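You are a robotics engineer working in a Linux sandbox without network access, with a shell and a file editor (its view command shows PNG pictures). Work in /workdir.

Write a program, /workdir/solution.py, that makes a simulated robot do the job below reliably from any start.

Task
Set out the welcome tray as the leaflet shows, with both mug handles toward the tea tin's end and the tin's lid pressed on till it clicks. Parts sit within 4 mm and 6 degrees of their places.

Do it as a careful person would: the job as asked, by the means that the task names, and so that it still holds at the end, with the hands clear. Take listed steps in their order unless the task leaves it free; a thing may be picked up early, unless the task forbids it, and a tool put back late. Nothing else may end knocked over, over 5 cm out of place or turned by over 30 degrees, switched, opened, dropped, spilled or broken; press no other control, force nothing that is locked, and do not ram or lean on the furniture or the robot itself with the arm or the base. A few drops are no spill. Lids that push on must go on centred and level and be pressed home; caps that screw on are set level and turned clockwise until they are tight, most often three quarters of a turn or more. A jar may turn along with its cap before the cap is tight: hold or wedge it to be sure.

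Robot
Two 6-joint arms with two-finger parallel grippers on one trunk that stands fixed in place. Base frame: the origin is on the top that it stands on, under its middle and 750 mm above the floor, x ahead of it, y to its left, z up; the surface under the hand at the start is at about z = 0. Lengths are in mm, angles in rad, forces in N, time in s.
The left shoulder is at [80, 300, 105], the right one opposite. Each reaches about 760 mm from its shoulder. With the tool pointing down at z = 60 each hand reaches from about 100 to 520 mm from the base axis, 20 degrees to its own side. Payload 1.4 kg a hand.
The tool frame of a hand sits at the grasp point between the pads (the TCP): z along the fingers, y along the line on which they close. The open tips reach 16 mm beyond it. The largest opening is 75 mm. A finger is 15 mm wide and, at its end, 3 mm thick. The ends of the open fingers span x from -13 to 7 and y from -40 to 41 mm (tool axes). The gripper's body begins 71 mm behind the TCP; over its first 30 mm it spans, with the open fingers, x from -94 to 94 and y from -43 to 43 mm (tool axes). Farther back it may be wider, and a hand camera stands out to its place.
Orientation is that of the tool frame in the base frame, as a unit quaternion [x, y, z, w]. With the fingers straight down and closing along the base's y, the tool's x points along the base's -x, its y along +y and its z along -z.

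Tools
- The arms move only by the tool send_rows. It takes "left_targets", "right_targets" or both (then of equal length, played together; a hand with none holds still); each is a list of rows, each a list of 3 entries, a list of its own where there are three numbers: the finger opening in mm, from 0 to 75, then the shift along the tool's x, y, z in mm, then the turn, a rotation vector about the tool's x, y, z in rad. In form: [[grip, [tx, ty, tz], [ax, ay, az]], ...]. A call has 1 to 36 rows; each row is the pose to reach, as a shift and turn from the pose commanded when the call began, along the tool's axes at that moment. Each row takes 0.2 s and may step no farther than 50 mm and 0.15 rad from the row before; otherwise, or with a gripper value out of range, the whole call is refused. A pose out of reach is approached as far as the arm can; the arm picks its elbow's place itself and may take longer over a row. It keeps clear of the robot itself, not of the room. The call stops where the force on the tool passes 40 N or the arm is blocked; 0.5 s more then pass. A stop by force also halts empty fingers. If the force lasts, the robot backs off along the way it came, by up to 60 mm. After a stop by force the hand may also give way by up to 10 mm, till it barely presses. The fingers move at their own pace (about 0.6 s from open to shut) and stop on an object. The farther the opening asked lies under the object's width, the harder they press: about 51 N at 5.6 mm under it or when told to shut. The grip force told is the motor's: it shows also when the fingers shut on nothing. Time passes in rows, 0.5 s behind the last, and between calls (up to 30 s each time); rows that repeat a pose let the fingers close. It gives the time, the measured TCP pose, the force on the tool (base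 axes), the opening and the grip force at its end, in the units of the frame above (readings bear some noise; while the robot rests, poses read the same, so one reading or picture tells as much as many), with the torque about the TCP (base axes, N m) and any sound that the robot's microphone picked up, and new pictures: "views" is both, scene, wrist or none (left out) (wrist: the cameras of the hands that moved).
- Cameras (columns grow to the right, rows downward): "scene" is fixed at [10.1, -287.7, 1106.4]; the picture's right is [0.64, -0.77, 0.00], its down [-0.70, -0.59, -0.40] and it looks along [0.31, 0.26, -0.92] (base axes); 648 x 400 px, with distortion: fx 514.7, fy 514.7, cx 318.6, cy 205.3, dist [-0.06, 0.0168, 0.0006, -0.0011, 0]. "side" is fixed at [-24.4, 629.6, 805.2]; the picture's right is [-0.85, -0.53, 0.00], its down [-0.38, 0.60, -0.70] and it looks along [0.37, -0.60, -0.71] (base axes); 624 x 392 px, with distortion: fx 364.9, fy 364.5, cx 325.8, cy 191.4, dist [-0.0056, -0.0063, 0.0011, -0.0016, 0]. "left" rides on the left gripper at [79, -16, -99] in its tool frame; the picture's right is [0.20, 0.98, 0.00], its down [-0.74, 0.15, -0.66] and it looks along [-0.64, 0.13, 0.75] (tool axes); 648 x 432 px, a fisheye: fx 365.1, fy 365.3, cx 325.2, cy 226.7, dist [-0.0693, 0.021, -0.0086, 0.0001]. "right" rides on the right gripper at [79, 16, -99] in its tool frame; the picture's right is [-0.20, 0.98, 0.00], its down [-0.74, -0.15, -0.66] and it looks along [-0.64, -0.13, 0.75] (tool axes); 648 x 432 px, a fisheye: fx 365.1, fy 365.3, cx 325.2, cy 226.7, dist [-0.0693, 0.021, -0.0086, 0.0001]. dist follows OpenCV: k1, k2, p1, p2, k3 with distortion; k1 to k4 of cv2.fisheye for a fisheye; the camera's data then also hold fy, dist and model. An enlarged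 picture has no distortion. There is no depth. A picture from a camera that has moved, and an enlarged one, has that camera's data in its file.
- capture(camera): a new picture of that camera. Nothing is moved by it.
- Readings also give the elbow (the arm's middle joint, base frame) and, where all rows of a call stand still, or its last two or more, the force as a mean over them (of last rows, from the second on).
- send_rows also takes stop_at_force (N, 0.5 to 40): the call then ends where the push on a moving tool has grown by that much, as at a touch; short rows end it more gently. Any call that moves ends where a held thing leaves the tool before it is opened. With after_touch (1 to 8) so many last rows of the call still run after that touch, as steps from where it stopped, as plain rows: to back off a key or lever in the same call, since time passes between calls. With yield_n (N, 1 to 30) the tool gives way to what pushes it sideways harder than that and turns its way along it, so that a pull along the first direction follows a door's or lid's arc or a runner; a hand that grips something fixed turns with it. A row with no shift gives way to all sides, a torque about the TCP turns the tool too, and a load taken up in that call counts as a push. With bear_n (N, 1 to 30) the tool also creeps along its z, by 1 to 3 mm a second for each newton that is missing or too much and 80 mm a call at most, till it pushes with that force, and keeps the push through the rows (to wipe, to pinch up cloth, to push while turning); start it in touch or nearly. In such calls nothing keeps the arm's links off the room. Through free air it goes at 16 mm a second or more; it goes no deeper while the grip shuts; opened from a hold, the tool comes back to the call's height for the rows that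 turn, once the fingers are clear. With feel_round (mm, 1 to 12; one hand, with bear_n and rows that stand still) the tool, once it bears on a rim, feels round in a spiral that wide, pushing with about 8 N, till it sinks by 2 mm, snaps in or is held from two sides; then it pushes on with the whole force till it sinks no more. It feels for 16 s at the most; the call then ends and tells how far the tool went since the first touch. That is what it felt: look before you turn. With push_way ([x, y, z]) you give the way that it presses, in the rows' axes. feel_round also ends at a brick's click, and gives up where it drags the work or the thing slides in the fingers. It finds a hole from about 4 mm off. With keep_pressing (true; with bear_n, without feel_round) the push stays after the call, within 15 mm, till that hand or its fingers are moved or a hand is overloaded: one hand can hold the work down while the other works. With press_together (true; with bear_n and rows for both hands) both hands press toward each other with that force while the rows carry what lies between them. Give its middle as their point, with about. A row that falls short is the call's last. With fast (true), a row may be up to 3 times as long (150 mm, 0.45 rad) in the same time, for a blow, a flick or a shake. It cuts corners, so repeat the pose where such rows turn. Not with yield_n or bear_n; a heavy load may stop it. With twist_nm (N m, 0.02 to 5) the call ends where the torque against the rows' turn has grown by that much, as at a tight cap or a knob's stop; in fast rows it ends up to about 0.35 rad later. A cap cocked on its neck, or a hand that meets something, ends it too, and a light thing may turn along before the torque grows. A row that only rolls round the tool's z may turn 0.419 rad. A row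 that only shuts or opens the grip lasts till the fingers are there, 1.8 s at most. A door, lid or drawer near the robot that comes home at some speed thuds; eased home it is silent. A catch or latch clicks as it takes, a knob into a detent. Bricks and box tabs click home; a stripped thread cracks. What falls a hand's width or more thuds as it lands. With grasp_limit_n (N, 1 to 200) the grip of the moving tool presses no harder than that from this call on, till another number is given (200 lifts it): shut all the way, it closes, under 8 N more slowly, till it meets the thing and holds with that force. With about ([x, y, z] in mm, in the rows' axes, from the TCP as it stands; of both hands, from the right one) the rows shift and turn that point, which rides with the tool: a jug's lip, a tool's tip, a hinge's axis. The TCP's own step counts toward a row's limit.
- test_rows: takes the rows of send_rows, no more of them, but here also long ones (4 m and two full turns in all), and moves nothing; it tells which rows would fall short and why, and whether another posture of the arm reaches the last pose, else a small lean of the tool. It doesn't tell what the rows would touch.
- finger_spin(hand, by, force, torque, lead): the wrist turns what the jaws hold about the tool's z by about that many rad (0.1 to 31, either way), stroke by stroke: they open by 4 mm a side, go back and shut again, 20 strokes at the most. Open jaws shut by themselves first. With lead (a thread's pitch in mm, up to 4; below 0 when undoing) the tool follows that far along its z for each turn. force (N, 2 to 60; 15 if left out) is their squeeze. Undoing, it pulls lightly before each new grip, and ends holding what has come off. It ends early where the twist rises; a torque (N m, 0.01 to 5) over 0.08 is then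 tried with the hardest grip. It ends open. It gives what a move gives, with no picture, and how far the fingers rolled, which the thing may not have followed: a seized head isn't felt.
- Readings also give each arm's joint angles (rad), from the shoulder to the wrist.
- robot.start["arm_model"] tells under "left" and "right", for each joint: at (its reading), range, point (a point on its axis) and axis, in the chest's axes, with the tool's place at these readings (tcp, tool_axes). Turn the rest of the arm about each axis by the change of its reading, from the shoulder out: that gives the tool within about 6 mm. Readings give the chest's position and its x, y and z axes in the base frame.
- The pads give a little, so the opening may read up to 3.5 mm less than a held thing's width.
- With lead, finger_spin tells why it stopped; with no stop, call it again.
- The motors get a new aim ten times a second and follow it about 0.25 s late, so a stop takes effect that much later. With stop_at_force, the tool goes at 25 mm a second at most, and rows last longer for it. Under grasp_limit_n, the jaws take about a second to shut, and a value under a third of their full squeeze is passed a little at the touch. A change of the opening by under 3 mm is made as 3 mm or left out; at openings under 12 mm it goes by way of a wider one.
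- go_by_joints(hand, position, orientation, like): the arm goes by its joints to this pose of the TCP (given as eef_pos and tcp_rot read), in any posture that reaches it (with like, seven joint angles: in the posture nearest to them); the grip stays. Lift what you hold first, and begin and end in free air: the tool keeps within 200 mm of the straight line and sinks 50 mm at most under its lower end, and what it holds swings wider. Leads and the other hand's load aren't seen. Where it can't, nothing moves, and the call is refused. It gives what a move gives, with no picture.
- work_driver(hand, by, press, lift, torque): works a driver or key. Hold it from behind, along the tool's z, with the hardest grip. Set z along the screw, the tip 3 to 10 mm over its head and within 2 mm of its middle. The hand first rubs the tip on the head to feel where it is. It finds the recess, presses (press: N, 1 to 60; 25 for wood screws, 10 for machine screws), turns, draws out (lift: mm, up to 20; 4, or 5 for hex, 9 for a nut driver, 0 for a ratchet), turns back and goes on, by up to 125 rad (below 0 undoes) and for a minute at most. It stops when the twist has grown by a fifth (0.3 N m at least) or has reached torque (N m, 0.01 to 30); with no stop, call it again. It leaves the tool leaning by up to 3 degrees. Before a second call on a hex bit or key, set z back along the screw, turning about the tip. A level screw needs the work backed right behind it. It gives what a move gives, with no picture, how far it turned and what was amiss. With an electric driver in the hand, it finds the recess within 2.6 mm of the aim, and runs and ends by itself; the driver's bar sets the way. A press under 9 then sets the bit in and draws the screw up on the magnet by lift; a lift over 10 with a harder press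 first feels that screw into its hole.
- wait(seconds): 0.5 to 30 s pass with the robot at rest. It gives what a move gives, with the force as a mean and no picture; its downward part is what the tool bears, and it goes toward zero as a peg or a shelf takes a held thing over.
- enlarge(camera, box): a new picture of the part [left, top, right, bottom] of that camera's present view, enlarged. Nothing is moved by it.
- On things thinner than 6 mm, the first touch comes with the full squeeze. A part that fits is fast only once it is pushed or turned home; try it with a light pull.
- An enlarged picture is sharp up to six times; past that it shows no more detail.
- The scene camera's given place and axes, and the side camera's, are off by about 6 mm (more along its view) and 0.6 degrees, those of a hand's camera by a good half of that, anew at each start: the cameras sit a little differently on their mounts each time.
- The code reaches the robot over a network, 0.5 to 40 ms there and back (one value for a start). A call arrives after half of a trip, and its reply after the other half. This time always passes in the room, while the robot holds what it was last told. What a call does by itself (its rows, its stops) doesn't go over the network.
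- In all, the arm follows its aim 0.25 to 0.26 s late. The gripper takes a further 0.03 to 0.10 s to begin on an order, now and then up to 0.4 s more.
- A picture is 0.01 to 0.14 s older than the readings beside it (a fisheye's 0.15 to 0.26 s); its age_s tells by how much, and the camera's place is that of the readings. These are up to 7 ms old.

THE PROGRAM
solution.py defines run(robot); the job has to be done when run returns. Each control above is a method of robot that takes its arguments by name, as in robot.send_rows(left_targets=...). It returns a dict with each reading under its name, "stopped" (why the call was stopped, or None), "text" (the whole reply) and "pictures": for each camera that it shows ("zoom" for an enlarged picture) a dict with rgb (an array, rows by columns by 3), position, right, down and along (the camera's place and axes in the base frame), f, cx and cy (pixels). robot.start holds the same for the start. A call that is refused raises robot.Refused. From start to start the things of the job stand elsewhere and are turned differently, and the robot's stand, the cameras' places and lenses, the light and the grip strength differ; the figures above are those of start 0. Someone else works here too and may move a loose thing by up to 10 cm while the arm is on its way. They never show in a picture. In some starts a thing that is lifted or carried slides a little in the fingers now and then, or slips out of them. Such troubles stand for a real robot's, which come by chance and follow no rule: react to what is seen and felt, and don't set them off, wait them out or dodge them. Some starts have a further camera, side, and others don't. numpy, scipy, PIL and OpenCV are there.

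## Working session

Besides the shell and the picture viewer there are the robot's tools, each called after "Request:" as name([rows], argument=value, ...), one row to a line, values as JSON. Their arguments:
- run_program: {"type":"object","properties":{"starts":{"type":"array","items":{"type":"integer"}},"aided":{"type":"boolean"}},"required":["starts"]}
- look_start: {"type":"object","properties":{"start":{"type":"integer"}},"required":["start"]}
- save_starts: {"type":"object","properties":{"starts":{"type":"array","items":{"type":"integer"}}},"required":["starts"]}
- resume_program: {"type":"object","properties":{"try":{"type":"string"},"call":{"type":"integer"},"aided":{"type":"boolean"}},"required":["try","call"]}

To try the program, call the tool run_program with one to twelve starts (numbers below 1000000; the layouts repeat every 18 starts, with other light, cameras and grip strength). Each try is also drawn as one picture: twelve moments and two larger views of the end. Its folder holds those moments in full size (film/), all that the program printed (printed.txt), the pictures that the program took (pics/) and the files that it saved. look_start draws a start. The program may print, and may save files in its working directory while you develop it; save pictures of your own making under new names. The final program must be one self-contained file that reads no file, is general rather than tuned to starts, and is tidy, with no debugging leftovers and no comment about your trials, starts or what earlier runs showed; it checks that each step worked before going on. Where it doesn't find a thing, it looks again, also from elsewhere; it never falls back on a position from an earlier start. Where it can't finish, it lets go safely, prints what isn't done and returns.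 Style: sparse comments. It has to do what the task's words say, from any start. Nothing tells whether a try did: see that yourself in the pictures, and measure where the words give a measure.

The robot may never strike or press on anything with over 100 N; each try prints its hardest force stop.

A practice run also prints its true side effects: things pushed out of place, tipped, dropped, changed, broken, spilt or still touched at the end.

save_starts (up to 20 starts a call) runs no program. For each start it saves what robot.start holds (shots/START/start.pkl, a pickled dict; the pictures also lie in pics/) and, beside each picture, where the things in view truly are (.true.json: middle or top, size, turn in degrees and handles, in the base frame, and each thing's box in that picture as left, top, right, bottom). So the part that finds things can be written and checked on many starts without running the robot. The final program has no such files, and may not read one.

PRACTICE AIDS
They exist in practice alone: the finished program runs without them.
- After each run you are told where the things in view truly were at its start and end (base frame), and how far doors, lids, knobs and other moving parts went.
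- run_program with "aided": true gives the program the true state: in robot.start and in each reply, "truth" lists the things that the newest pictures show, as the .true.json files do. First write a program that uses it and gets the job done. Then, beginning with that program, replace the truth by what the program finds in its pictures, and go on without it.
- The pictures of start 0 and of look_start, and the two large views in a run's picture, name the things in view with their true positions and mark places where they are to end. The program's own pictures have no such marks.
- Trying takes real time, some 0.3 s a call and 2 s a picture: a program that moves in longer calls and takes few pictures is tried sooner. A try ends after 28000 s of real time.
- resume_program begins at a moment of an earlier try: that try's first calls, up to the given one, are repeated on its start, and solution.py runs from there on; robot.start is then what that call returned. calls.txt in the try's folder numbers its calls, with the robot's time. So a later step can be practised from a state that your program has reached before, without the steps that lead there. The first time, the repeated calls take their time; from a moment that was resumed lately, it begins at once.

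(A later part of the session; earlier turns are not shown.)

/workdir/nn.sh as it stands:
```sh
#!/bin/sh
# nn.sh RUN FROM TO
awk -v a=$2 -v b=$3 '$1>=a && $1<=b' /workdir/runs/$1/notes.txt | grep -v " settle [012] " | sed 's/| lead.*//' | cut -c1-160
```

```bash
cd /workdir && cat src/e_cell.py
```

```text
# ---------------------------------------------------------------- moving and looking

TABLE = (90, -600, 600, 600)
TRUNK = Shape(solids=[drum(50, 0, 700, 50, 0), drum(70, 0, 125, 60, 300), drum(70, 0, 125, 60, -300)],
              lines=outline(1, 1, 0))
FALLEN = 40 * DEG
FAR = 60.0
MARGIN = 20.0
LOW_FLOOR, HIGH_FLOOR = 25, 185          # how low an arm may travel after the survey, and before
LEVEL = np.array([4, 4, 1.5, 0.005, 0.005, 0.1])
ROAM = 100                               # how far someone may have moved a thing


def between(a, b, side, mm, rad):
    """Joint readings from a to b, in steps of at most so many mm and rad at the tool."""
    T = links(side, np.linspace(a, b, 6))[6]
    d = unscrew(inverse(T[:-1]) @ T[1:])
    count = max(norm(d[:, :3], axis=1).max() * 5 / mm, norm(d[:, 3:], axis=1).max() * 5 / rad, np.abs(b - a).max() / rad)
    return np.linspace(a, b, int(count) + 2)[1:]


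def body_gap(points, radii):
    """How far an arm's bulk is from the trunk, and its hand from its own upper arm."""
    folded = norm(points[:, 13:, None] - points[:, None, 1:4], axis=-1).min(2) - radii[13:] - 35
    return np.minimum((TRUNK.distance(points[:, 3:]) - radii[3:]).min(1), folded.min(1))


class Cell:
    """The robot and what it knows of the table."""

    def __init__(self, robot):
        self.robot, self.kalman = robot, Filter()
        self.arms = [Arm(name, self.kalman, robot.start) for name in ('left', 'right')]
        self.scene = Thing(self.kalman, 'scene')
        self.scene.put(picture_pose(robot.start['pictures']['scene']), doubt(5, 0.5))
        self.scene_lens = Lens(robot.start['pictures']['scene'])
        self.things, self.fresh, self.clicks, self.floor = [], set(), 0, HIGH_FLOOR

    def new(self, kind):
        self.things.append(Thing(self.kalman, kind, SHAPES[kind]))
        return self.things[-1]

    def known(self):
        return [t for t in self.things if t.known]

    def loose(self):
        return [t for t in self.things if t.shape.round and t.parent is None]

    def other(self, arm):
        return self.arms[arm is self.arms[0]]

    # -- moving

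    def hear(self, reply):
        for arm in self.arms:
            arm.read(reply)
        self.clicks += any(word in str(reply.get('heard')) for word in ('snap', 'click'))
        return reply

    def drive(self, arm, path, force=None):
        """Moves through the joint readings in path, while the force that the tool exerts goes over to force."""
        force = arm.force if force is None else force
        path = np.vstack([path] + [path[-1]] * max(int(norm(force - arm.force) / 2) + 1 - len(path), 0))
        forces = np.linspace(arm.force, force, len(path) + 1)[1:]
        path, forces, before = np.vstack([path, path[-1]]), np.vstack([forces, force]), arm.q
        arm.freeze()
        for k in range(0, len(path), 36):
            load, rows = arm.force, arm.rows(path[k:k + 36], forces[k:k + 36])
            try:
                reply = self.hear(self.robot.send_rows(**{arm.name + '_targets': rows}))
                stopped = reply['stopped'] or 'out of reach' in reply['text'] and f'the {arm.name} arm falls short'
                load = -GRAVITY * arm.weight if reply['stopped'] else load
            except self.robot.Refused as refusal:
                stopped = str(refusal)
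            if stopped:
                arm.halt(load)
            if arm.held is not None and abs(arm.width - arm.girth) > 2.5:
                arm.girth, arm.held.known = arm.width, False
                stopped = stopped or f'the {arm.held.kind} slips'
            if stopped:
                break
        arm.moved(np.abs(arm.q - before).max())
        if stopped:
            raise Trouble(stopped)

    def glide(self, arm, goal, step=10, force=None):
        """A straight move of the tool to a pose."""
        start = arm.frames(arm.target)[6]
        d = unscrew(inverse(start) @ goal)
        count = int(max(norm(d[:3]) / step, norm(d[3:]) / 0.05)) + 1
        path = arm.solve(start @ screw(np.linspace(0, d, count + 1)[1:]))
        if leeway(path).min() < min(0, leeway(arm.target)) - 0.02:
            raise Trouble(f'out of the {arm.name} arm\'s reach')
        self.drive(arm, path, force)

    def settle(self, arm, goal, within=0.8):
        """Takes out what friction and load leave between the readings and a pose in free air."""
        for k in range(6):
            d = unscrew(inverse(goal) @ arm.pose())
            d[:3] += np.cross(d[3:], TIP if arm.held is None else arm.held.anchor[:3, 3])
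            off = norm(goal[:3, :3] @ d[:3] * [1, 1, 0.6])
            if max(off, norm(d[3:]) / DEG) < within * (1 + k / 6):
                break
            if k and off > 8:
                arm.lead *= 0
                raise Trouble(f'something is in the way of the {arm.name} hand')
            arm.correct(arm.solve(goal))
            self.glide(arm, goal)
        note('settle', k, round(off, 1), round(norm(d[3:]) / DEG, 1))

    def set_grip(self, arm, opening):
        arm.grip = opening
        self.drive(arm, np.tile(arm.target, (3, 1)))

    def bulk(self, arm, q, opening=None, carried=None):
        points, radii = arm.bulk(q, arm.width if opening is None else opening)
        if carried is None and arm.held is not None:
            carried = arm.frames(q)[6] @ inverse(arm.pose()) @ arm.held.pose(), arm.held.shape
        if carried is not None:
            skin = apply(carried[0], carried[1].skin)
            skin = np.broadcast_to(skin, points.shape[:-2] + skin.shape[-2:])
            points, radii = np.concatenate([points, skin], -2), np.r_[radii, np.zeros(skin.shape[-2])]
        return points, radii

    def gaps(self, arm, bulk, skip=(), others=None):
        """For each posture the distances to the floor, the robot's body, the other arm and every thing."""
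        points, radii = bulk
        columns = [(points[:, 4:, 2] - radii[4:]).min(1) - self.floor, body_gap(points, radii)]
        centres, sizes = self.bulk(self.other(arm), self.other(arm).q) if others is None else others
        keep = np.unique(centres // 22, axis=0, return_index=True)[1] if len(centres) else []
        columns.append(np.full(len(points), FAR))
        for size in np.unique(sizes[keep]):
            d = cKDTree(centres[keep][sizes[keep] == size]).query(points, distance_upper_bound=170)[0]
            columns[-1] = np.minimum(columns[-1], (d - radii).min(1) - size - 20)
        for thing in self.known():
            if thing not in skip and not thing.rides_on(arm):
                local = apply(inverse(thing.pose()), points)
                near = (np.abs(local - thing.shape.middle) < thing.shape.size / 2 + FAR + 45).all(-1)
                d = np.full(near.shape, FAR)
                d[near] = thing.shape.distance(local[near]) - np.broadcast_to(radii, near.shape)[near]
                columns.append(d.min(1))
        return np.minimum(np.stack(columns, 1), FAR)

    def headroom(self, bulk):
        """For each posture the height over all places to which a part not seen just now may have been moved."""
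        points, radii = bulk[0][:, 4:], bulk[1][4:]
        room = np.full(len(points), FAR)
        for thing in set(self.loose()) - self.fresh:
            near = norm(points[..., :2] - thing.middle()[:2], axis=-1) < ROAM + thing.shape.size[0] / 2 + radii
            height = points[..., 2] - radii - apply(thing.pose(), thing.shape.skin)[:, 2].max()
            room = np.minimum(room, np.where(near, height + MARGIN - 6, FAR).min(1))
        return room

    def route(self, arm, goal):
        """Joint readings that lead to goal with room all round: two random trees grow till they meet."""
        ends, opening = np.array([arm.target, goal]), max(arm.width, arm.grip)
        end_poses = arm.frames(ends)[6]
        load = np.eye(4) if arm.held is None else inverse(arm.pose()) @ arm.held.pose()
        steepest = np.pi if arm.held is None else lean(end_poses @ load).max() + 0.45

        def room(q):
            bulk = self.bulk(arm, q, opening)
            return np.c_[self.headroom(bulk), self.gaps(arm, bulk)]

        def clear(q):
            T = arm.frames(q)[6]
            away = norm(T[:, None, :3, 3] - end_poses[:, :3, 3], axis=-1)[..., None]
            need = np.minimum(margins, (end_room - 1.5 + slopes * np.maximum(away - 15, 0)).min(1))
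            return (room(q) > need).all(1) & (lean(T @ load) <= steepest) \
                & (leeway(q) > min(0.03, *leeway(ends)) - 1e-6)

        def link(a, b):
            path = between(a, b, arm.side, 12, 0.07)
            return clear(path[len(path) // 8::max(len(path) // 4, 1)]).all() and clear(path).all()

        def shorten(path):
            path = np.vstack([np.linspace(a, b, 3, endpoint=False) for a, b in zip(path, path[1:])] + [path[-1]])
            kept = [0]
            while kept[-1] < len(path) - 1:
                later = range(len(path) - 1, kept[-1] + 1, -1)
                kept.append(next((k for k in later if link(path[kept[-1]], path[k])), kept[-1] + 1))
            return path[kept]

        trees, end_room = [[[end]] for end in ends], room(ends)
        for step in range(60):
            if step % 20 == 0:
                tried, margins = set(), np.full(end_room.shape[1], MARGIN if step < 40 else MARGIN / 2)
                slopes = np.r_[0.85, margins[1:] / 80]
                margins[0] -= 999 * (step > 0)
            tips = [np.array([branch[-1] for branch in tree]) for tree in trees]
            spans = norm(tips[0][:, None] - tips[1], axis=-1)
            pairs = [divmod(k, len(tips[1])) for k in np.argsort(spans, None)[:len(tried) + 6]]
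            for i, j in [pair for pair in pairs if pair not in tried][:6]:
                tried.add((i, j))
                if link(tips[0][i], tips[1][j]):
                    path = np.array(trees[0][i] + trees[1][j][::-1])
                    if step > 5: note('route', arm.name, step, end_room[:, 0])  #D
                    return path[1:] if len(path) == 2 else shorten(shorten(path)[::-1])[-2::-1]
            T = arm.frames(ends[0] + np.clip(rng.uniform(-0.4, 1.4, (200, 1)), 0, 1) * (ends[1] - ends[0]))[6]
            size = rng.uniform(0.1, 1, (200, 1))
            aims = arm.solve(shift(*((rng.normal(size=(200, 3)) * [80, 80, 60] + [-40, 0, 130]) * size).T)
                             @ T @ screw(rng.normal(size=(200, 6)) * size * [0, 0, 0, 0.25, 0.3, 0.3]))
            aims, mine = np.vstack([aims[leeway(aims) > 0.05][:20], tips[1 - step % 2][-4:]]), step % 2
            nearest = norm(aims[:, None] - tips[mine], axis=-1).argmin(1)
            way = aims - tips[mine][nearest]
            way /= np.maximum(np.abs(way).max(1, keepdims=True) / 0.45, 1)
            Q = tips[mine][nearest, None] + way[:, None] * np.linspace(0, 1, 15)[1:, None]
            for k, q, count in zip(nearest, Q, clear(Q.reshape(-1, 6)).reshape(len(Q), -1).cumprod(1).sum(1)):
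                if count > 2:
                    trees[mine].append(trees[mine][k] + [q[count - 1]])
        raise Trouble(f'no free way for the {arm.name} arm')

    def travel(self, arm, goal):
        mm, rad = (30, 0.11) if arm.held is None else (20, 0.08)
        path, last = [], arm.target
        for q in self.route(arm, goal):
            leg = between(last, q, arm.side, mm, rad)
            path += [last + (leg[0] - last) * 0.3, *leg[:-1], q - (leg[0] - last) * 0.3, q]
            last = q
        self.fresh.clear()
        arm.lead *= 0.5
        self.drive(arm, np.array(path))
        if np.abs(arm.q - arm.target).max() > 0.025:
            arm.halt(arm.force)

    # -- looking

    def view(self, picture, camera):
        return View(picture, camera, {arm: (arm.q, arm.width) for arm in self.arms})

    def look(self, *arms):
        self.hear(self.robot.wait(seconds=0.5))
        views = []
        for arm in arms:
            views.append(self.view(self.robot.capture(camera=arm.name)['pictures'][arm.name], arm.camera))
            arm.views.append(views[-1])
        return views

    def overlook(self, area):
        """An enlarged picture of an area from the scene camera."""
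        corners = apply(inverse(self.scene.pose()), box((*area[:2], 0), (*area[2:], 100)))
        pixels = np.clip(self.scene_lens.project(corners), 0, self.scene_lens.size)
        low, high = pixels.min(0).astype(int), pixels.max(0).astype(int)
        if (high - low).min() < 30:
            return []
        return [self.view(self.robot.enlarge(camera='scene', box=[*low.tolist(), *high.tolist()])['pictures']['zoom'], self.scene)]

    def track(self, thing, views, least=0.36):
        """Updates a thing's pose. True if it was seen, False if it is not there, None if it is out of sight."""
        fit = Fit(thing, views, self.known())
        if fit.quality > least:
            fit.commit()
            return True
        return False if fit.support > 30 else None

    def viewpoint(self, arm, targets, distance, elevation, unlike=(), others=None, blocker=None):
        """Joint readings from which the hand's camera sees the target points, if possible from a new side."""
        n, centre = 10000, targets.mean(0)
        azimuth, height = rng.uniform(-np.pi, np.pi, n), rng.uniform(*elevation, n) * DEG
        C = shift(*centre) @ turn(Z, azimuth) @ turn(Y, np.pi / 2 + height) @ shift(z=-rng.uniform(*distance, n)) \
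            @ turn(Z, np.pi / 2 + rng.normal(0, 0.6, n)) @ turn(X, -rng.uniform(0.1, 0.35, n)) @ turn(Y, rng.normal(0, 0.2, n))
        mount = inverse(arm.pose()) @ arm.camera.pose()
        Q = np.vstack([arm.target, arm.solve(C @ inverse(mount))])
        Q = Q[(leeway(Q) > 0.08) & (np.abs(Q[:, 4]) < 0.8) & (np.abs(Q[:, 5]) < 1.6)][:500]
        if not len(Q):
            return []
        points, radii = self.bulk(arm, Q, 75)
        Q = Q[(self.gaps(arm, (points, radii), others=others).min(1) > MARGIN + 8)
              & (self.headroom((points, radii)) > MARGIN)
              & ((np.abs(points[..., :2]) + radii[:, None]).max(1) < [540, 600]).all(1)]
        if not len(Q):
            return []
        C = arm.frames(Q)[6] @ mount
        away = norm(C[:, :3, 3] - centre, axis=1)
        inside = arm.lens.shows(arm.lens.project(apply(inverse(C), targets)), 12)
        cost = 0.25 * np.abs(Q - arm.target).max(1) + np.abs(Q[:, 4:]) @ [0.4, 0.15] + away / 400 + np.maximum(distance[0] - away, 0) / 30 \
            + np.maximum(np.sin(elevation[0] * DEG) - (C[:, 2, 3] - centre[2]) / away, 0) * 10
        for eye in unlike:
            cost += 1.5 * np.maximum(unit(C[:, :3, 3] - centre) @ unit(eye - centre) - 0.6, 0) / 0.4
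            cost += 3 * (norm(C[:, :3, 3] - eye, axis=1) < 50)
        best = []
        for k in np.argsort(cost - 4 * inside.mean(1))[:40]:
            eye = C[k, :3, 3]
            seen = inside[k] & ~arm.hides(targets, eye, Q[k], arm.width)
            seen &= ~self.other(arm).hides(targets, eye, *(blocker or (self.other(arm).q, self.other(arm).width)))
            for thing in self.known():
                back = inverse(thing.pose())
                if thing.shape.round and thing.shape.distance(apply(back, centre)) > 10:
                    seen &= ~thing.shape.hides(apply(back, targets), apply(back, eye))
            best.append((cost[k] - 4 * seen.mean(), k))
        return [Q[k] for _, k in sorted(best)[:4]]

    def go_and_see(self, arm, *where, **how):
        for q in self.viewpoint(arm, *where, **how):
            if np.abs(q - arm.target).max() < 1e-6:
                return True
            try:
                self.travel(arm, q)
                return True
            except Trouble as trouble:
                print(trouble)
        return False

    def find(self, things, views, poses, hints=(), least=0.4):
        """Fits things of one kind at likely poses and takes the best fits. At hints they may be inside others."""
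        shape, probe, rated = things[0].shape, things[0], []
        centre = shape.middle * [0, 0, 1]
        for thing in things:
            thing.known = False

        def weigh(pose, sigmas=None, hinted=False):
            sigmas = self.first_doubt(probe, pose) if sigmas is None else sigmas
            probe.put(pose, sigmas)
            fit, probe.known = Fit(probe, views, self.known()), False
            if fit.quality > 0.3:
                fitted = pose @ screw(fit.error.reshape(-1, 6).mean(0))
                skin = apply(fitted, shape.skin)
                sunk = max((self.level(skin) - skin[:, 2]).max() - 3, 0) * shape.round
                likely = (1.08 if sigmas is LEVEL else 0.85 if lean(fitted) > 2 else 1) / (1 + (sunk / 10) ** 2)
                score = likely * fit.quality * min(rate(shape, fitted[None], views)[0] / 0.55, 1)
                rated.append((score, pose, sigmas, fitted, hinted))
                rated.sort(key=lambda candidate: -candidate[0])

        for k, pose in enumerate([*hints, *poses]):
            weigh(pose if shape.tube is None else self.with_handle(probe, pose, views), None, k < len(hints))
        best = [fitted for *_, fitted, hinted in rated if shape.round and not hinted]
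        for k, pose in enumerate(distinct(shape, np.reshape(best, (-1, 4, 4)), 3)):
            middle = apply(pose, centre)
            if lean(pose) < 0.5:
                weigh(shift(*middle[:2], self.level(middle)) @ turn(Z, heading(pose)), LEVEL)
            elif k < len(things):
                for slide, flip in grid(np.arange(-2, 3) / 3, (0, np.pi)):
                    weigh(pose @ shift(*centre * (1 + slide)) @ turn(X, flip) @ shift(*-centre))
        for thing in things:
            for score, pose, sigmas, fitted, hinted in rated:
                peers = [t for t in self.known() if (t.shape is shape if hinted else t.shape.round == shape.round)]
                core = apply(fitted, shape.middle + (shape.skin - shape.middle) * 0.7)
                core = np.vstack([core, (core + core.mean(0)) / 2])
                if score > least and all(t.shape.distance(apply(inverse(t.pose()), core)).min() > 1 for t in peers):
                    thing.put(pose, sigmas)
                    thing.known = bool(self.track(thing, views))
                    if thing.known:
                        note('found', thing.kind, round(score, 2), hinted, sigmas is LEVEL, np.round([100 * r[0] for r in rated]))
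                        self.rest(thing)
                        break
        return all(t.known for t in things)

    def seek(self, things, views, area, rests=None, hints=(), least=0.4):
        """Looks for things of one kind within an area."""
        shape = things[0].shape
        taken = [t for t in self.known() if t.shape.round == shape.round and t not in things]
        return self.find(things, views, search(shape, views, area, rests or shape.rests, taken), hints, least)

    @staticmethod
    def first_doubt(thing, pose):
        if thing.shape.round:
            return doubt(4, min(250 / thing.shape.reach, 8))
        return np.array([8, 8, 0.3, 0.001, 0.001, 0.04]) if lean(pose) < 0.1 else doubt(10, 3)

    def with_handle(self, thing, pose, views):
        """The pose turned about its axis to where the handle shows."""
        poses, scores = pose @ turn(Z, np.arange(40) * 9 * DEG), []
        for T in poses:
            thing.put(T, doubt(0, 0))
            scores.append(0)
            for view in views:
                s = Sight(view, thing, ())
                part = s.rows[:, 0] > 36
                if part.any():
                    scores[-1] += s.weights[part] @ (s.match(2)[1][part] - 0.3)
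        return poses[np.argmax(scores)]

    def level(self, points):
        """The height of the table, board or tray under points."""
        height = np.zeros(points.shape[:-1])
        for base in self.known():
            if base.kind in TOPS:
                inside = (np.abs(apply(inverse(base.pose()), points)[..., :2]) < base.shape.size[:2] / 2).all(-1)
                height = np.where(inside, TOPS[base.kind], height)
        return height

    def rest(self, thing):
        """A part that seems to stand level on the table, a board or the tray, or to touch it, does so exactly."""
        if not thing.shape.round or thing.parent is not None:
            return
        T = thing.pose()
        level = self.level(T[:3, 3])
        if lean(T) < 4 * DEG and abs(T[2, 3] - level) < 6:
            self.kalman.update(lambda x: thing.pose(x)[..., [0, 1, 2], [2, 2, 3]] - [0, 0, level], np.diag([1e-5, 1e-5, 1]))
        elif lean(T) > FALLEN:
            skin = apply(T, thing.shape.skin)
            k, level = skin[:, 2].argmin(), self.level(skin)
            if abs(skin[k, 2] - level[k]) < 6:
                self.kalman.update(lambda x: apply(thing.pose(x), thing.shape.skin[k])[..., 2:] - level[k], np.diag([2.0]))
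```

```bash
cd /workdir && cat src/g_hand.py
```

```text
# ---------------------------------------------------------------- finding, picking and placing

NUDGE = np.array([1, 1, 0.1, 0.002, 0.002, 0.02])
SLIDE = np.array([1, 0.2, 1, 0.004, 0.02, 0.018])
FAINT = 0.25          # the share of its edges that a part shows even against a host of its own colour


def patch(x0, y0, x1, y1, z=20):
    return grid(np.linspace(x0, x1, 5), np.linspace(y0, y1, 5), [z])


def around(spot, reach):
    return np.r_[np.maximum(spot[:2] - reach, TABLE[:2]), np.minimum(spot[:2] + reach, TABLE[2:])]


def hoop(pose, radius, *heights):
    return np.vstack([apply(pose @ SPINS[::3], np.array([radius, 0.0, z])) for z in heights])


class Handler(Planner):
    def park(self, arm):
        self.travel(arm, joints(arm.side, shift(250, 330 * arm.side, 260) @ turn(Y, -0.6) @ DOWN))

    def reach(self, arm, goal):
        """Travels to a pose, after parking the other arm if that is in the way."""
        q, fresh = arm.solve(goal), set(self.fresh)
        if self.gaps(arm, self.bulk(arm, np.linspace(arm.target, q, 8)[1:]))[:, 2].min() < MARGIN - 5:
            self.park(self.other(arm))
            self.fresh = fresh
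        self.travel(arm, q)

    # -- keeping track

    def follow(self, thing, views, about, doubts, least=0.36):
        """Tracks a thing that may have moved, allowing for ever more until it fits.

        True if it was seen, False if it is not there, None if it is out of sight.
        """
        before, best = self.kalman.P.copy(), None
        for level, sigmas in enumerate(doubts):
            thing.shake(about, sigmas)
            fit = Fit(thing, views, self.known())
            if best is None or fit.quality > best[0].quality + 0.04 * level:
                best = fit, self.kalman.P
            self.kalman.P = before.copy()
            if fit.quality > 0.6 or fit.support < 12:
                break
        fit, loosened = best
        note('follow', thing.kind, round(fit.quality, 2), round(fit.support), len(views))
        if fit.quality > least:
            self.kalman.P = loosened
            fit.commit()
            return True
        return False if fit.support > 40 and fit.quality < least - 0.08 else None

    def standing(self, thing, views):
        if thing.parent is not None:
            return self.follow(thing, views, thing.pose(), [NUDGE * 0.2, NUDGE * 1.5])
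        nudge = NUDGE * [1, 1, 1, 1, 1, 50 / thing.shape.reach]
        doubts = [nudge * 0.3, nudge * 5] + [doubt(3, 7)] * thing.shape.round
        return self.follow(thing, views, shift(*thing.pose()[:3, 3]), doubts)

    def in_hand(self, arm, views, least=0.36):
        """Follows the held thing; where it has slipped far, tries all ways in which it can lie between the pads."""
        thing, tool = arm.held, arm.pose()
        if not arm.holds():
            raise Trouble(f'the {thing.kind} is not in the {arm.name} hand')
        if thing.known and self.follow(thing, views, tool, [SLIDE * 0.7, SLIDE * 4, SLIDE * 12], least):
            return True
        before, known, shape = thing.pose(), thing.known, thing.shape
        x, z, angle = grid(*[np.arange(-96, 97, 6)] * 2, np.arange(-12, 13) * 10 * DEG).T
        middle = apply(inverse(tool), thing.middle()) * [1, 0, 1]
        poses = tool @ shift(x, 0, z) @ turn(Y, angle) @ shift(*-middle) @ inverse(tool) @ before
        poses = poses[shape.distance(apply(inverse(poses) @ tool, TIP / 2)) < 3]
        poses = poses[np.argsort(-rate(shape, poses, views) * rate(shape, poses, views, 3))[:500]]
        found = self.find([thing], views, (), [before, *distinct(shape, poses, 8, 10)], 0.33)
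        thing.put(thing.pose() if found else before, doubt(1, 1), arm)
        thing.known = found or known
        check(f'regain {found}', thing)
        return found

    def inspect(self, spot, views):
        """Checks that the loose parts round a spot are where they were."""
        views = views + self.overlook(around(spot, 190))
        for thing in self.loose():
            if thing.known and norm((thing.middle() - spot)[:2]) < 260:
                seen = self.standing(thing, views)
                thing.known = seen is not False
                if seen:
                    self.fresh.add(thing)
                if not seen: check('UNSEEN' if seen is None else 'GONE', thing)  #D

    def locate(self, thing, hints=()):
        """Looks for a thing that is not where it was, from ever more sides, farther round and in more poses."""
        spot, views, eyes = thing.middle(), [], []
        thing.put(thing.pose(), doubt(0, 0))
        last, thing.known = thing.anchor, False
        for turn_, reach in enumerate((130, 130, 200, 300, 1000)):
            area = around(spot, reach)
            for arm in self.arms:
                part = np.clip(area, -np.inf, [520, 60, 520, 60]) if arm.side < 0 else np.clip(area, [0, -60, 0, -60], 520)
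                if arm.held is None and part[3] - part[1] > 60:
                    far = min(2 * reach, 380)
                    self.go_and_see(arm, patch(*part), (far, far + 130), (45, 85), eyes)
                    views += self.look(arm)
                    eyes.append(views[-1].pose()[:3, 3])
            views += self.overlook(area)
            rests = [*thing.shape.rests] + [thing.shape.tipped(t) for t in (25, 50, 70, 110, 135, 180) if turn_ and thing.shape.round]
            if len(eyes) > 1 and self.seek([thing], views[-7:], area, rests, [last, *hints], 0.52 - 0.03 * turn_):
                check('located', thing)
                return
            thing.anchor = last
        raise Trouble(f'the {thing.kind} is not to be found')

    # -- picking

    def approach(self, thing, place):
        """Brings an open hand before the thing; returns the arm, the tool's pose on the thing and the next stop."""
        hopeless = []
        for _ in range(4):
            if not thing.known:
                self.locate(thing, [place.pose()])
            for other in self.loose():
                if not other.known and other not in hopeless and norm(other.middle() - thing.middle()) < 260:
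                    hopeless += [] if self.attempt(self.locate, other) else [other]
            arm, grip, tool, stop = self.plan(thing, place)
            planned, missing = thing.pose(), len(self.known())
            arm.hold, arm.grip = grip, min(arm.grip, grip.opening)
            self.reach(arm, tool @ shift(z=-grip.back))
            self.set_grip(arm, grip.opening)
            thing.put(planned, doubt(1.5, 1)) if thing.parent is not None else thing.loosen(doubt(1.5, 1))
            self.inspect(thing.middle(), self.look(arm))
            thing.known = thing in self.fresh
            self.rest(thing)
            if len(self.known()) == missing and apart(thing.shape, thing.pose(), planned) < 12:
                return arm, inverse(planned) @ tool, stop
        raise Trouble(f'the {thing.kind} does not stay in sight')

    def pick(self, arm, thing, hold, place):
        """Takes up the thing before the hand, with the tool at the pose hold on it."""
        grip, arm.exit = arm.hold, arm.pose()
        self.tried[thing, arm, grip] += 1
        within = min((grip.opening - grip.width) / 5, 1.2)
        for back in (grip.back - 10, 0):
            goal = thing.pose() @ hold @ shift(z=-back)
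            self.glide(arm, goal, 5)
            self.settle(arm, goal, within)
            if not self.standing(thing, self.look(arm)):
                raise Trouble(f'the {thing.kind} is not between the fingers')
            check('approach', thing, arm)
            self.settle(arm, thing.pose() @ hold @ shift(z=-back), within)
        lift = 18 + (place.depth if place.miss(thing)[0] < 12 else 8)
        self.set_grip(arm, 0)
        note('width', thing.kind, arm.width)
        if not -6 < arm.width - grip.width < 1.5:
            raise Trouble(f'the {arm.name} hand has not closed on the {thing.kind} alone')
        local = inverse(arm.pose()) @ thing.pose()
        off = apply(local, np.array([0, 0, hold[2, 3]]))[1]
        thing.put(arm.pose() @ shift(y=-off) @ local, doubt(0.5, 0.5), arm)
        arm.held, arm.girth, arm.weight, arm.exit = thing, arm.width, WEIGHTS[thing.kind], shift(z=lift) @ arm.pose()
        self.drive(arm, arm.target[None], -GRAVITY * arm.weight)
        self.withdraw(arm)

    def withdraw(self, arm):
        if arm.exit is not None:
            goal, arm.exit = arm.exit, None
            self.glide(arm, goal, 5, force=-GRAVITY * arm.weight)

    # -- placing

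    def post(self, arm, place):
        """Sends the other arm to where it sees the place from the side."""
        tool = self.heights(arm, place)(0)
        postures = arm.solve(np.array([tool, shift(z=place.depth + 30) @ tool, tool @ shift(z=-arm.hold.back)]))
        points, radii = self.bulk(arm, np.vstack([postures, np.linspace(arm.target, postures[1], 5)]))
        targets = hoop(place.pose(), arm.held.shape.size[0] / 2 + 3, place.depth - 4, place.depth + 14)
        eye = (tool @ inverse(arm.pose()) @ arm.camera.pose())[:3, 3]
        return self.go_and_see(self.other(arm), targets, (170, 380), (22, 55), [eye, 2 * targets.mean(0) - eye],
                               (points.reshape(-1, 3), np.tile(radii, len(points))), (postures[0], arm.width))

    def check_hosts(self, arm, place, views):
        """Follows the tray and the things on it that make a place; true if the place was seen."""
        found = [self.standing(host, views) for host in hosts(place.host)[::-1]]
        if found and found[0] is False:
            self.withdraw(arm)
            self.locate(hosts(place.host)[-1])
            raise Trouble('the tray has moved')
        return not found or found[-1]

    def watch(self, arm, place, views):
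        """Follows the held thing and its place; true if both were seen."""
        return all([self.in_hand(arm, views), self.check_hosts(arm, place, views)])

    def spin_at(self, arm, place):
        """The best turn about its axis for the held thing at a place, or None if the hand doesn't fit there."""
        spins = SPINS if arm.held.shape.symmetric else SPINS[:1]
        tools = place.pose() @ spins @ inverse(arm.held.pose()) @ arm.pose()
        cost = self.costs(arm, arm.held, place.pose(), tools, place.depth + 18, arm.hold)
        return spins[cost.argmin()] if np.isfinite(cost.min()) else None

    def heights(self, arm, place):
        """A function that gives the tool's pose for the held thing to be so high over its place."""
        thing, spin = arm.held, self.spin_at(arm, place)
        if spin is None:
            raise Trouble(f'the {thing.kind} cannot be set down as it is held')
        return lambda height: shift(z=height) @ place.pose() @ spin @ inverse(thing.pose()) @ arm.pose()

    def lower(self, arm, place, eyes):
        """Brings the held thing over its place and down into it, under the cameras of the arms in eyes."""
        thing, above = arm.held, self.heights(arm, place)
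        self.reach(arm, above(place.depth + 20))
        for height, within in ((20, 2.5), (5, 1)):
            for _ in range(4):
                self.settle(arm, above(place.depth + height), within)
                seen = self.watch(arm, place, self.look(*eyes))
                check('hover', thing, arm, place)
                if seen and apart(thing.shape, thing.pose(), shift(z=place.depth + height) @ place.pose()) < height / 2:
                    break
            else:
                raise Trouble(f'the {thing.kind} is not seen over its place')
            arm.exit = above(place.depth + 20)
            self.glide(arm, above(place.depth + 5), 5)
        self.settle(arm, above(place.depth + 5), 0.7)
        for height in (place.depth - 12, 5) if place.depth > 20 else ():
            self.glide(arm, above(height), 2.5)
            self.in_hand(arm, self.look(*eyes), FAINT)
            check('sinking', thing, arm, place)
            if place.miss(thing)[0] > 6 or place.miss(thing)[1] > height + 7:
                raise Trouble(f'the {thing.kind} catches on the rim')
            self.settle(arm, above(height), 0.5 + height / 40)
        self.glide(arm, above(2), 2.5)
        if place.play:
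            self.settle(arm, above(2), 0.5)
        self.glide(arm, above(-1), 1.5)
        self.drive(arm, arm.target[None], 2 * GRAVITY)
        self.in_hand(arm, self.look(*eyes), FAINT)
        check('down', thing, arm, place)
        if place.miss(thing)[1] > 4.5:
            raise Trouble(f'the {thing.kind} does not go into its place')

    def set_down(self, arm, place):
        thing = arm.held
        eyes = self.arms if place.host is not None and self.post(arm, place) else [arm]
        views = self.look(*eyes)
        thing.known = self.in_hand(arm, views)
        if not thing.known:
            raise Trouble(f'the {thing.kind} is not seen in the {arm.name} hand')
        self.check_hosts(arm, place, views)
        self.inspect(thing.middle(), views)
        check('lifted', thing, arm)
        if not place.has(thing):
            self.lower(arm, place, eyes)
        self.let_go(arm, place.host)
        thing.known = bool(self.follow(thing, self.look(*eyes), thing.pose(), [doubt(1, 1), doubt(4, 4)], FAINT))
        check('released', thing, arm, place)

    def let_go(self, arm, host=None):
        thing = arm.held
        arm.way *= 0
        self.drive(arm, arm.q[None], np.zeros(3))
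        thing.put(thing.pose(), doubt(0.5, 0.5), host)
        arm.held, arm.weight, arm.exit = None, 0.0, arm.pose() @ shift(z=-arm.hold.back)
        self.set_grip(arm, arm.hold.opening)
        self.withdraw(arm)

    def deliver(self, arm, place):
        """Sets the held thing down at its place or, failing that twice, at a free spot; returns where."""
        def places():
            yield from (place, place)
            stops = self.stops(arm.held, arm.held.middle())
            yield from itertools.islice((stop for stop in stops if self.spin_at(arm, stop) is not None), 3)

        for stop in places():
            doubtful = not arm.held.known
            done = self.attempt(self.set_down, arm, stop)
            if arm.held is None:
                return stop if done else None
            if doubtful and not arm.held.known:
                break
        self.lay_down(arm)

    def presser(self, lid, top):
        """The arm that presses down on a point with the least strain, and its tool's pose about that point."""
        tools = (SPINS[:, None] @ turn(Y, np.arange(-24, 25, 6) * DEG) @ DOWN @ shift(*-TIP)).reshape(-1, 4, 4)
        plans = []
        for arm in self.arms:
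            Q = arm.solve(shift(*top) @ tools)
            strain = arm.strain(Q, 40 * GRAVITY)
            room = np.minimum(leeway(Q + strain) * 100, body_gap(*arm.bulk(Q + strain, 0)))
            cost = self.costs(arm, lid, lid.pose(), shift(*top + [0, 0, 10]) @ tools, 20, FIST) \
                + 100 * (strain ** 2).sum(1) + np.maximum(8 - room, 0) + 0.5 * np.abs(Q - arm.target).max(1)
            plans.append((cost.min(), arm, tools[cost.argmin()]))
        cost, arm, tool = min(plans, key=lambda plan: plan[0])
        note('presser', round(cost, 1), arm.name, 180 - lean(tool) / DEG, arm.strain(arm.solve(shift(*top) @ tool), 40 * GRAVITY) * 1000)
        if not np.isfinite(cost):
            raise Trouble(f'no hand can press on the {lid.kind}')
        return arm, tool

    def press(self, lid, place):
        """Presses the middle of a lid with the shut fingers, ever harder until it clicks."""
        def top(height):
            return place.pose()[:3, 3] + [0, 0, lid.shape.size[2] + 1 + height]

        arm, tool = self.presser(lid, top(0))
        self.reach(arm, shift(*top(30)) @ tool)
        self.set_grip(arm, 0)
        self.check_hosts(arm, place, self.look(arm))
        arm.exit = arm.pose()
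        self.glide(arm, shift(*top(7)) @ tool, 5)
        self.settle(arm, shift(*top(7)) @ tool, 1)
        self.glide(arm, shift(*top(0)) @ tool, 2.5)
        for force in range(6, 47, 5):
            self.drive(arm, np.tile(arm.target, (3, 1)), force * GRAVITY)
            if self.clicks:
                break
        note('press', force, apply(arm.pose(), TIP) - top(0))
        self.drive(arm, np.tile(arm.target, (4, 1)), np.zeros(3))
        self.withdraw(arm)
        if not self.clicks:
            raise Trouble(f'the {lid.kind} does not click')

    # -- setbacks

    def attempt(self, step, *arguments):
        """Runs a step; after a setback it frees the hands and returns False."""
        try:
            step(*arguments)
            return True
        except Trouble as trouble:
            print(trouble)
            note('TROUBLE', trouble)
        for arm in self.arms:
            try:
                self.recover(arm)
            except Trouble as trouble:
                print(trouble)
        return False

    def recover(self, arm):
        """Notes what has been lost and takes the hand out of whatever it was in."""
        thing = arm.held
        if thing is not None and not arm.holds():
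            thing.put(shift(*thing.middle()[:2], TOPS['tray']), doubt(0, 0))
            thing.known, arm.held, arm.weight = False, None, 0.0
            self.drive(arm, arm.target[None], np.zeros(3))
        elif thing is None and arm.exit is not None and arm.width > 5:
            self.set_grip(arm, arm.hold.opening)
        self.withdraw(arm)

    def sink(self, arm):
        """Goes down till the held thing bears on something or the hand has no more room."""
        lags = []
        for _ in range(50):
            goal = shift(z=-8) @ arm.frames(arm.target)[6]
            room = self.gaps(arm, arm.bulk(arm.solve(goal[None]), arm.width))[0]
            lags.append(arm.pose()[2, 3] - goal[2, 3])
            if min(room[0] + self.floor, *room[1:]) < 2 or lags[-1] > min(lags) + 9:
                break
            self.glide(arm, goal, 4)

    def lay_down(self, arm):
        """Puts the held thing down where it is."""
        self.attempt(self.sink, arm)
        if arm.held is not None:
            thing = arm.held
            self.let_go(arm)
            thing.known = False
```

```bash
cd /workdir && cat src/h_job.py
```

```text
# ---------------------------------------------------------------- the job

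class Job(Handler):
    def __init__(self, robot):
        super().__init__(robot)
        self.tray, self.leaflet = self.new('tray'), self.new('leaflet')
        self.boards = [self.new('board'), self.new('board')]
        counts = {'bottle': 2, 'tin': 1, 'tin lid': 1, 'infuser lid': 2, 'mug': 2, 'infuser': 2}
        self.parts = {kind: [self.new(kind) for _ in range(n)] for kind, n in counts.items()}
        self.done = {}

    def rise(self, arm):
        """Straight up, leaning back as far as the height takes."""
        start, path = links(arm.side, arm.target)[6], []
        azimuth = turn(Z, arm.target[0])
        for up in np.linspace(0, max(240 - start[2, 3], 1), 9)[1:]:
            tips = azimuth @ turn(Y, -np.linspace(up / 250, 1, 30)) @ inverse(azimuth)
            q = joints(arm.side, shift(*start[:3, 3] + [0, 0, up]) @ tips @ frame(start[:3, :3], [0, 0, 0]))
            if (leeway(q) > 0.05).any():
                path.append(q[(leeway(q) > 0.05).argmax()])
        stops = [arm.target] + path
        self.drive(arm, np.vstack([between(a, b, arm.side, 25, 0.1) for a, b in zip(stops, stops[1:])]))

    def scan(self, arm, base, area, count):
        """Pictures of the tray or a board from several sides; these big things calibrate the arm."""
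        views = []
        for _ in range(count):
            corner = base.shape.size[:2] / 2 + 25
            targets = apply(base.pose(), patch(*-corner, *corner)) if base.known else patch(*area)
            self.go_and_see(arm, targets, (270, 430), (45, 85), [v.pose()[:3, 3] for v in views])
            views += self.look(arm)
            self.track(arm.jaws, views[-1:])
            if not base.known:
                self.seek([base], views[-1:], area)
            for thing in sorted([self.tray, *self.boards], key=lambda t: t is not base):
                if thing.known:
                    self.track(thing, views[-1:])
        return views

    def survey(self):
        for move in (self.rise, self.park):
            for arm in self.arms:
                self.attempt(move, arm)
        middle, sides = (180, -260, 470, 260), [(200, 170, 490, 520), (200, -520, 490, -170)]
        views = self.overlook((150, -320, 720, 320))
        self.seek([self.tray], views, middle)
        for arm, board, area in zip(self.arms, self.boards, sides):
            views += self.scan(arm, self.tray, middle, 3)
            views += self.overlook(np.add(area, (-60, -70, 60, 70)))
            self.seek([board], views[-4:], area)
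            views += self.scan(arm, board, area, 3)
            self.attempt(self.park, arm)
        for turn_ in range(3):
            if not self.leaflet.known:
                self.seek([self.leaflet], views, (450, -260, 700, 260))
            for kind, parts in self.parts.items():
                missing = [t for t in parts if not t.known]
                if missing:
                    self.seek(missing, views, TABLE, None if turn_ or kind == 'bottle' else [UPRIGHT])
            if all(t.known for t in self.things) or turn_ == 2:
                break
            for arm, board, area in zip(self.arms, self.boards, sides):
                views += self.scan(arm, board, area, 2) + self.scan(arm, self.tray, middle, 1)
                self.attempt(self.park, arm)
        if not self.tray.known:
            raise Trouble('the tray is not to be found')
        for t in self.things: check('survey', t)  #D
        self.floor = LOW_FLOOR

    def steps(self):
        """The leaflet's steps: which kind of part goes to which places."""
        def rings(kind):
            places = [Place(self.tray, shift(x, y, TOPS['tray']), 11) for x, y in RINGS[kind]]
            source = np.mean([t.middle() for t in self.parts[kind]], 0)
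            return kind, sorted(places, key=lambda p: -norm(p.pose()[:3, 3] - source))

        def onto(kind, host, height, depth, play=0.0):
            """Where a part has play in its host, it makes up for some of the host's own miss."""
            misses = {t: (inverse(t.pose()) @ p.pose())[:2, 3] for t, p in self.done.items() if t.kind == host}
            return kind, [Place(t, shift(*np.clip(miss / 2, -play, play), height), depth, play) for t, miss in misses.items()]

        yield rings('bottle')
        yield rings('tin')
        yield onto('tin lid', 'tin', 60.5, 9.5)
        yield rings('mug')
        yield onto('infuser', 'mug', 30, 55, 0.8)
        yield onto('infuser lid', 'infuser', 62.7, 7, 0.6)

    def choose(self, kind, place):
        """Of the loose parts of a kind, the nearest upright one."""
        loose = [t for t in self.parts[kind] if t not in self.done]
        return min(loose, key=lambda t: norm(t.middle() - place.pose()[:3, 3]) + 200 * lean(t.pose()) - 999 * t.known)

    def sits(self, thing, place):
        return self.clicks > 0 if thing.kind == 'tin lid' else place.has(thing)

    def carry(self, thing, place):
        if not thing.known:
            self.locate(thing, [place.pose()])
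        if self.sits(thing, place):
            return
        arm, hold, stop = self.approach(thing, place)
        if not self.sits(thing, place):
            self.pick(arm, thing, hold, place)
            arrived = self.deliver(arm, stop) is place and (place.has(thing) or not thing.known)
            if arrived and thing.kind == 'tin lid' and not self.clicks:
                self.press(thing, place)

    def fill(self, thing, place):
        for _ in range(7):
            self.attempt(self.carry, thing, place)
            if any(arm.held for arm in self.arms):
                break
            if self.sits(thing, place):
                spin = turn(Z, heading(inverse(place.pose()) @ thing.pose()))
                middle = (thing if place.has(thing) else place).pose()[:2, 3]
                thing.put(frame((place.pose() @ spin)[:3, :3], [*middle, place.pose()[2, 3]]),
                          np.array([0.7, 0.7, 0.5, 0.003, 0.003, 0.02]), place.host)
                self.done[thing] = place
                return
        self.done.pop(thing, None)
        raise Trouble(f'the {thing.kind} does not get to its place')

    def review(self):
        """Looks over the finished tray from both sides; returns the parts that are not as they should be."""
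        views = []
        for arm in self.arms:
            self.attempt(self.park, self.other(arm))
            self.go_and_see(arm, np.array([t.middle() for t in self.done]), (250, 400), (35, 70))
            views += self.look(arm)
            self.standing(self.tray, views[-1:])
        amiss = []
        for thing, place in self.done.items():
            if thing.kind != 'tin lid':
                thing.known = self.follow(thing, views, thing.pose(), [doubt(0.7, 0.7), doubt(4, 4)], FAINT) is not False
                check('review', thing, None, place)
                if not place.has(thing, 1.7):
                    amiss.append(thing)
        return amiss

    def work(self):
        self.survey()
        for kind, places in self.steps():
            for place in places:
                self.fill(self.choose(kind, place), place)
        for _ in range(3):
            amiss = self.review()
            if not amiss:
                return
            for thing in amiss:
                self.fill(thing, self.done[thing])

    def finish(self):
        """Frees and parks the hands and tells what is not done."""
        for arm in self.arms:
            if arm.held is not None:
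                self.attempt(self.lay_down, arm)
            self.attempt(self.park, arm)
        undone = [t.kind for parts in self.parts.values() for t in parts if t not in self.done]
        print('Not in place: ' + ', '.join(undone) if undone else 'The tray is set out.')


def run(robot):
    job = Job(robot)
    job.attempt(job.work)
    job.finish()
```

```bash
cd /workdir && cat runs/021_start56/printed.txt | head -50; grep -n "plan\|TROUBLE\|FLIP" runs/021_start56/notes.txt | cut -c1-170 | head -70
```

```text
the tin lid is not seen over its place
the tin lid is not seen over its place
the tin lid is not seen over its place
something is in the way of the left hand
something is in the way of the left hand
no grip reaches the tin lid and its place
tin lid turned to 0 True
something is in the way of the right hand
stopped in row 2 (right hand): the force on the tool passed its limit at 41 N (the readings are from after the stop); the commanded pose is now the measured one
something is in the way of the right hand
something is in the way of the right hand
the right hand has not closed on the tin lid alone
the right arm falls short
the right arm falls short
tin lid back False 6
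infuser turned to 179 True
infuser back True 1
tin turned to 180 True
tin back True 1
Not in place: bottle, bottle, tin, tin lid, infuser lid, infuser lid, mug, mug, infuser, infuser
cpu 187 calls 680 MB 277
29:45 FLIP tin lid 68.45123308128339
30:45 plan tin lid 51.2 left direct [-70.7  44.   80.3   1.1  14.8   9.8] 11
66:103 TROUBLE the tin lid is not seen over its place
86:147 TROUBLE the tin lid is not seen over its place
106:193 TROUBLE the tin lid is not seen over its place
110:199 TROUBLE something is in the way of the left hand
114:204 TROUBLE something is in the way of the left hand
117:216 plan tin lid inf left direct [-56.7  86.6  13.8 117.4  42.3 -42.6] 0
118:216 TROUBLE no grip reaches the tin lid and its place
119:218 UNFLIP tin lid
122:226 plan tin lid 14.5 right direct [ 15.8 -16.2 144.5  53.4  -4.3 103.9] 5
133:236 TROUBLE something is in the way of the right hand
134:238 plan tin lid 14.1 right direct [ 24.4 -11.8 139.1  56.5   5.6  97.6] 6
147:261 TROUBLE stopped in row 2 (right hand): the force on the tool passed its limit at 41 N (the readings are from after the stop); the commanded pose is now the measur
148:263 plan tin lid 14.3 right direct [ 31.6 -13.8 140.1  48.9 -12.3 -59.5] 7
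157:275 TROUBLE something is in the way of the right hand
158:277 plan tin lid 14.8 right direct [ 22.6 -17.7 143.3  47.8 -22.6 -67.2] 8
167:292 TROUBLE something is in the way of the right hand
168:294 plan tin lid 16.8 right direct [ 13.7 -18.8 146.   47.3 -33.4 -75.5] 9
183:320 TROUBLE the right hand has not closed on the tin lid alone
184:322 plan tin lid 17.8 right direct [  6.4 -15.5 147.3  50.  -14.3  94.8] 4
190:328 plan tin lid 15.6 right direct [ 41.9 -10.1 137.7  52.   -3.2 -49.8] 6
191:329 TROUBLE the right arm falls short
192:329 plan tin lid 15.6 right direct [ 42.1  -9.8 137.7  51.9  -3.1 -49.6] 6
193:330 TROUBLE the right arm falls short
194:330 FLIP infuser 16.196143658802338
195:330 plan infuser 5.8 left direct [ -5.4 -36.8 151.9  14.7 -29.4 -23.8] 10
227:368 plan infuser 19.0 left direct [ 4.5 25.9 99.2 65.9 45.8 97.1] 18
259:406 UNFLIP infuser
262:414 plan infuser 27.5 left [400.  254.2  27. ] [-24.8  16.7 123.3  61.1 -48.3  60.6] 18
294:459 plan infuser 10.2 left direct [-36.8  36.7  84.6  69.4 -29.1  44.4] 10
324:501 FLIP tin 19.928356332213905
325:501 plan tin 13.6 left direct [-68.3  47.1  66.1  10.8  -7.5  -6.5] 11
357:538 plan tin 6.4 right direct [-18.4 -16.1 145.3  36.5 -46.5 -67.7] 20
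390:578 UNFLIP tin
393:586 plan tin 19.4 right [ 260. -265.   34.] [ 16.1 -30.6 153.8  14.6  25.8  21.6] 18
428:637 plan tin 4.1 right direct [-34.5  15.  122.9  67.  -27.2  48.3] 11
```

```bash
cd /workdir && ./nn.sh 021_start56 0 0 | head -5; sed -n 10,66p runs/021_start56/notes.txt | grep -v " settle [012] " | sed 's/| lead.*//' | cut -c1-170; ls runs/021_start56 runs/021_start56/film
```

```text
45 found infuser lid 0.62 False True [66. 62. 62. 57. 51.]
45 found mug 0.71 False True [71. 67. 66. 62.]
45 found mug 0.67 False True [71. 67. 66. 62.]
45 found infuser 0.68 False True [68. 66. 63. 60. 50.]
45 found infuser 0.66 False True [68. 66. 63. 60. 50.]
45 survey tray true [294.0, 36.0, 11.0] 0 err [-6.3  4.1  2.2] -0.3
45 survey leaflet true [567.0, 53.0, 133.0] 0 err [-27.9   2.3   3.8] 59.4
45 survey board true [302.0, 393.0, 4.0] 0 err [-4.7  4.   0.7] 0.1
45 survey board true [317.0, -302.0, 4.0] 0 err [-7.6  4.9  0.7] 0.0
45 survey bottle true [410.0, -266.0, 90.0] 0 err [-7.5  5.1  0.4] 0.2
45 survey bottle true [400.0, -364.0, 90.0] 0 err [-7.3  4.9  0.2] 0.1
45 survey tin true [312.0, -258.0, 43.0] 0 err [-7.2  5.5  0.7] 0.2
45 survey tin lid true [225.0, -292.0, 16.0] 0 err [-6.6  5.  -0.3] 0.0
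45 survey infuser lid true [255.0, -377.0, 24.0] 0 err [-7.5  6.  -0.9] 0.1
45 survey infuser lid true [405.0, 399.0, 24.0] 0 err [-4.9  3.4 -0.5] 0.0
45 survey mug true [214.0, 333.0, 51.0] 0 err [-6.3  5.3  0.3] 0.2
45 survey mug true [208.0, 444.0, 51.0] 0 err [-5.   5.7  0.3] -0.0
45 survey infuser true [327.0, 344.0, 43.0] 0 err [-4.5  4.3 -0.1] 0.1
45 survey infuser true [321.0, 444.0, 43.0] 0 err [-4.3  3.8  0.4] 0.1
45 FLIP tin lid 68.45123308128339
45 plan tin lid 51.2 left direct [-70.7  44.   80.3   1.1  14.8   9.8] 11
51 follow bottle 0.66 182 2
51 follow bottle 0.6 69 2
51 follow tin 0.65 165 2
51 follow tin lid 0.68 79 2
51 follow infuser lid 0.54 116 2
55 follow tin lid 0.68 79 1
55 approach tin lid true [225.0, -292.0, 16.0] 0 err [-7.5  3.   0.6] 0.1 
59 follow tin lid 0.61 66 1
59 approach tin lid true [225.0, -292.0, 16.0] 0 err [-7.8  2.7  0.6] 0.1 
61 width tin lid 53.5
65 follow tin lid 0.59 57 1
66 follow bottle 0.65 94 2
66 follow bottle 0.63 70 2
66 follow tin 0.62 202 2
66 follow infuser lid 0.57 100 2
66 lifted tin lid true [224.0, -293.0, 37.0] 1 err [-6.9  4.3  0.9] -0.2 
70 follow tin lid 0.73 57 1
70 hover tin lid true [190.0, -125.0, 47.0] 89 err [-8.8  3.7  0.9] 0.6 | miss [ 1.2 -1.4 20.6] 0.6 0.0 
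77 settle 5 3.8 1.0
79 follow tin lid 0.74 57 1
79 hover tin lid true [189.0, -124.0, 39.0] 91 err [-10.1   3.5  -1.8] -0.3 | miss [-1.1 -0.5 10.1] 0.7 0.0 
85 settle 5 2.7 0.8
87 follow tin lid 0.74 57 1
87 hover tin lid true [189.0, -124.0, 39.0] 91 err [-9.7  3.5 -2.7] -0.3 | miss [-0.7 -0.6  9.2] 0.7 0.0 
93 settle 5 2.8 0.9
95 follow tin lid 0.73 57 1
95 hover tin lid true [189.0, -124.0, 39.0] 91 err [-10.    3.3  -2.8] -0.2 | miss [-1.  -0.7  9.1] 0.8 0.0 
101 settle 5 3.1 1.2
103 follow tin lid 0.75 57 1
103 hover tin lid true [189.0, -124.0, 39.0] 91 err [-10.7   3.4  -2.7] -0.0 | miss [-1.7 -0.6  9.3] 1.0 0.0 
103 TROUBLE the tin lid is not seen over its place
runs/021_start56:
calls.txt
film
film.png
log.pkl
notes.txt
pics
printed.txt
solution.py

runs/021_start56/film:
00_0s.png
01_28s.png
02_79s.png
03_136s.png
04_174s.png
05_216s.png
06_303s.png
07_381s.png
08_478s.png
09_599s.png
10_850s.png
11_966s.png
```

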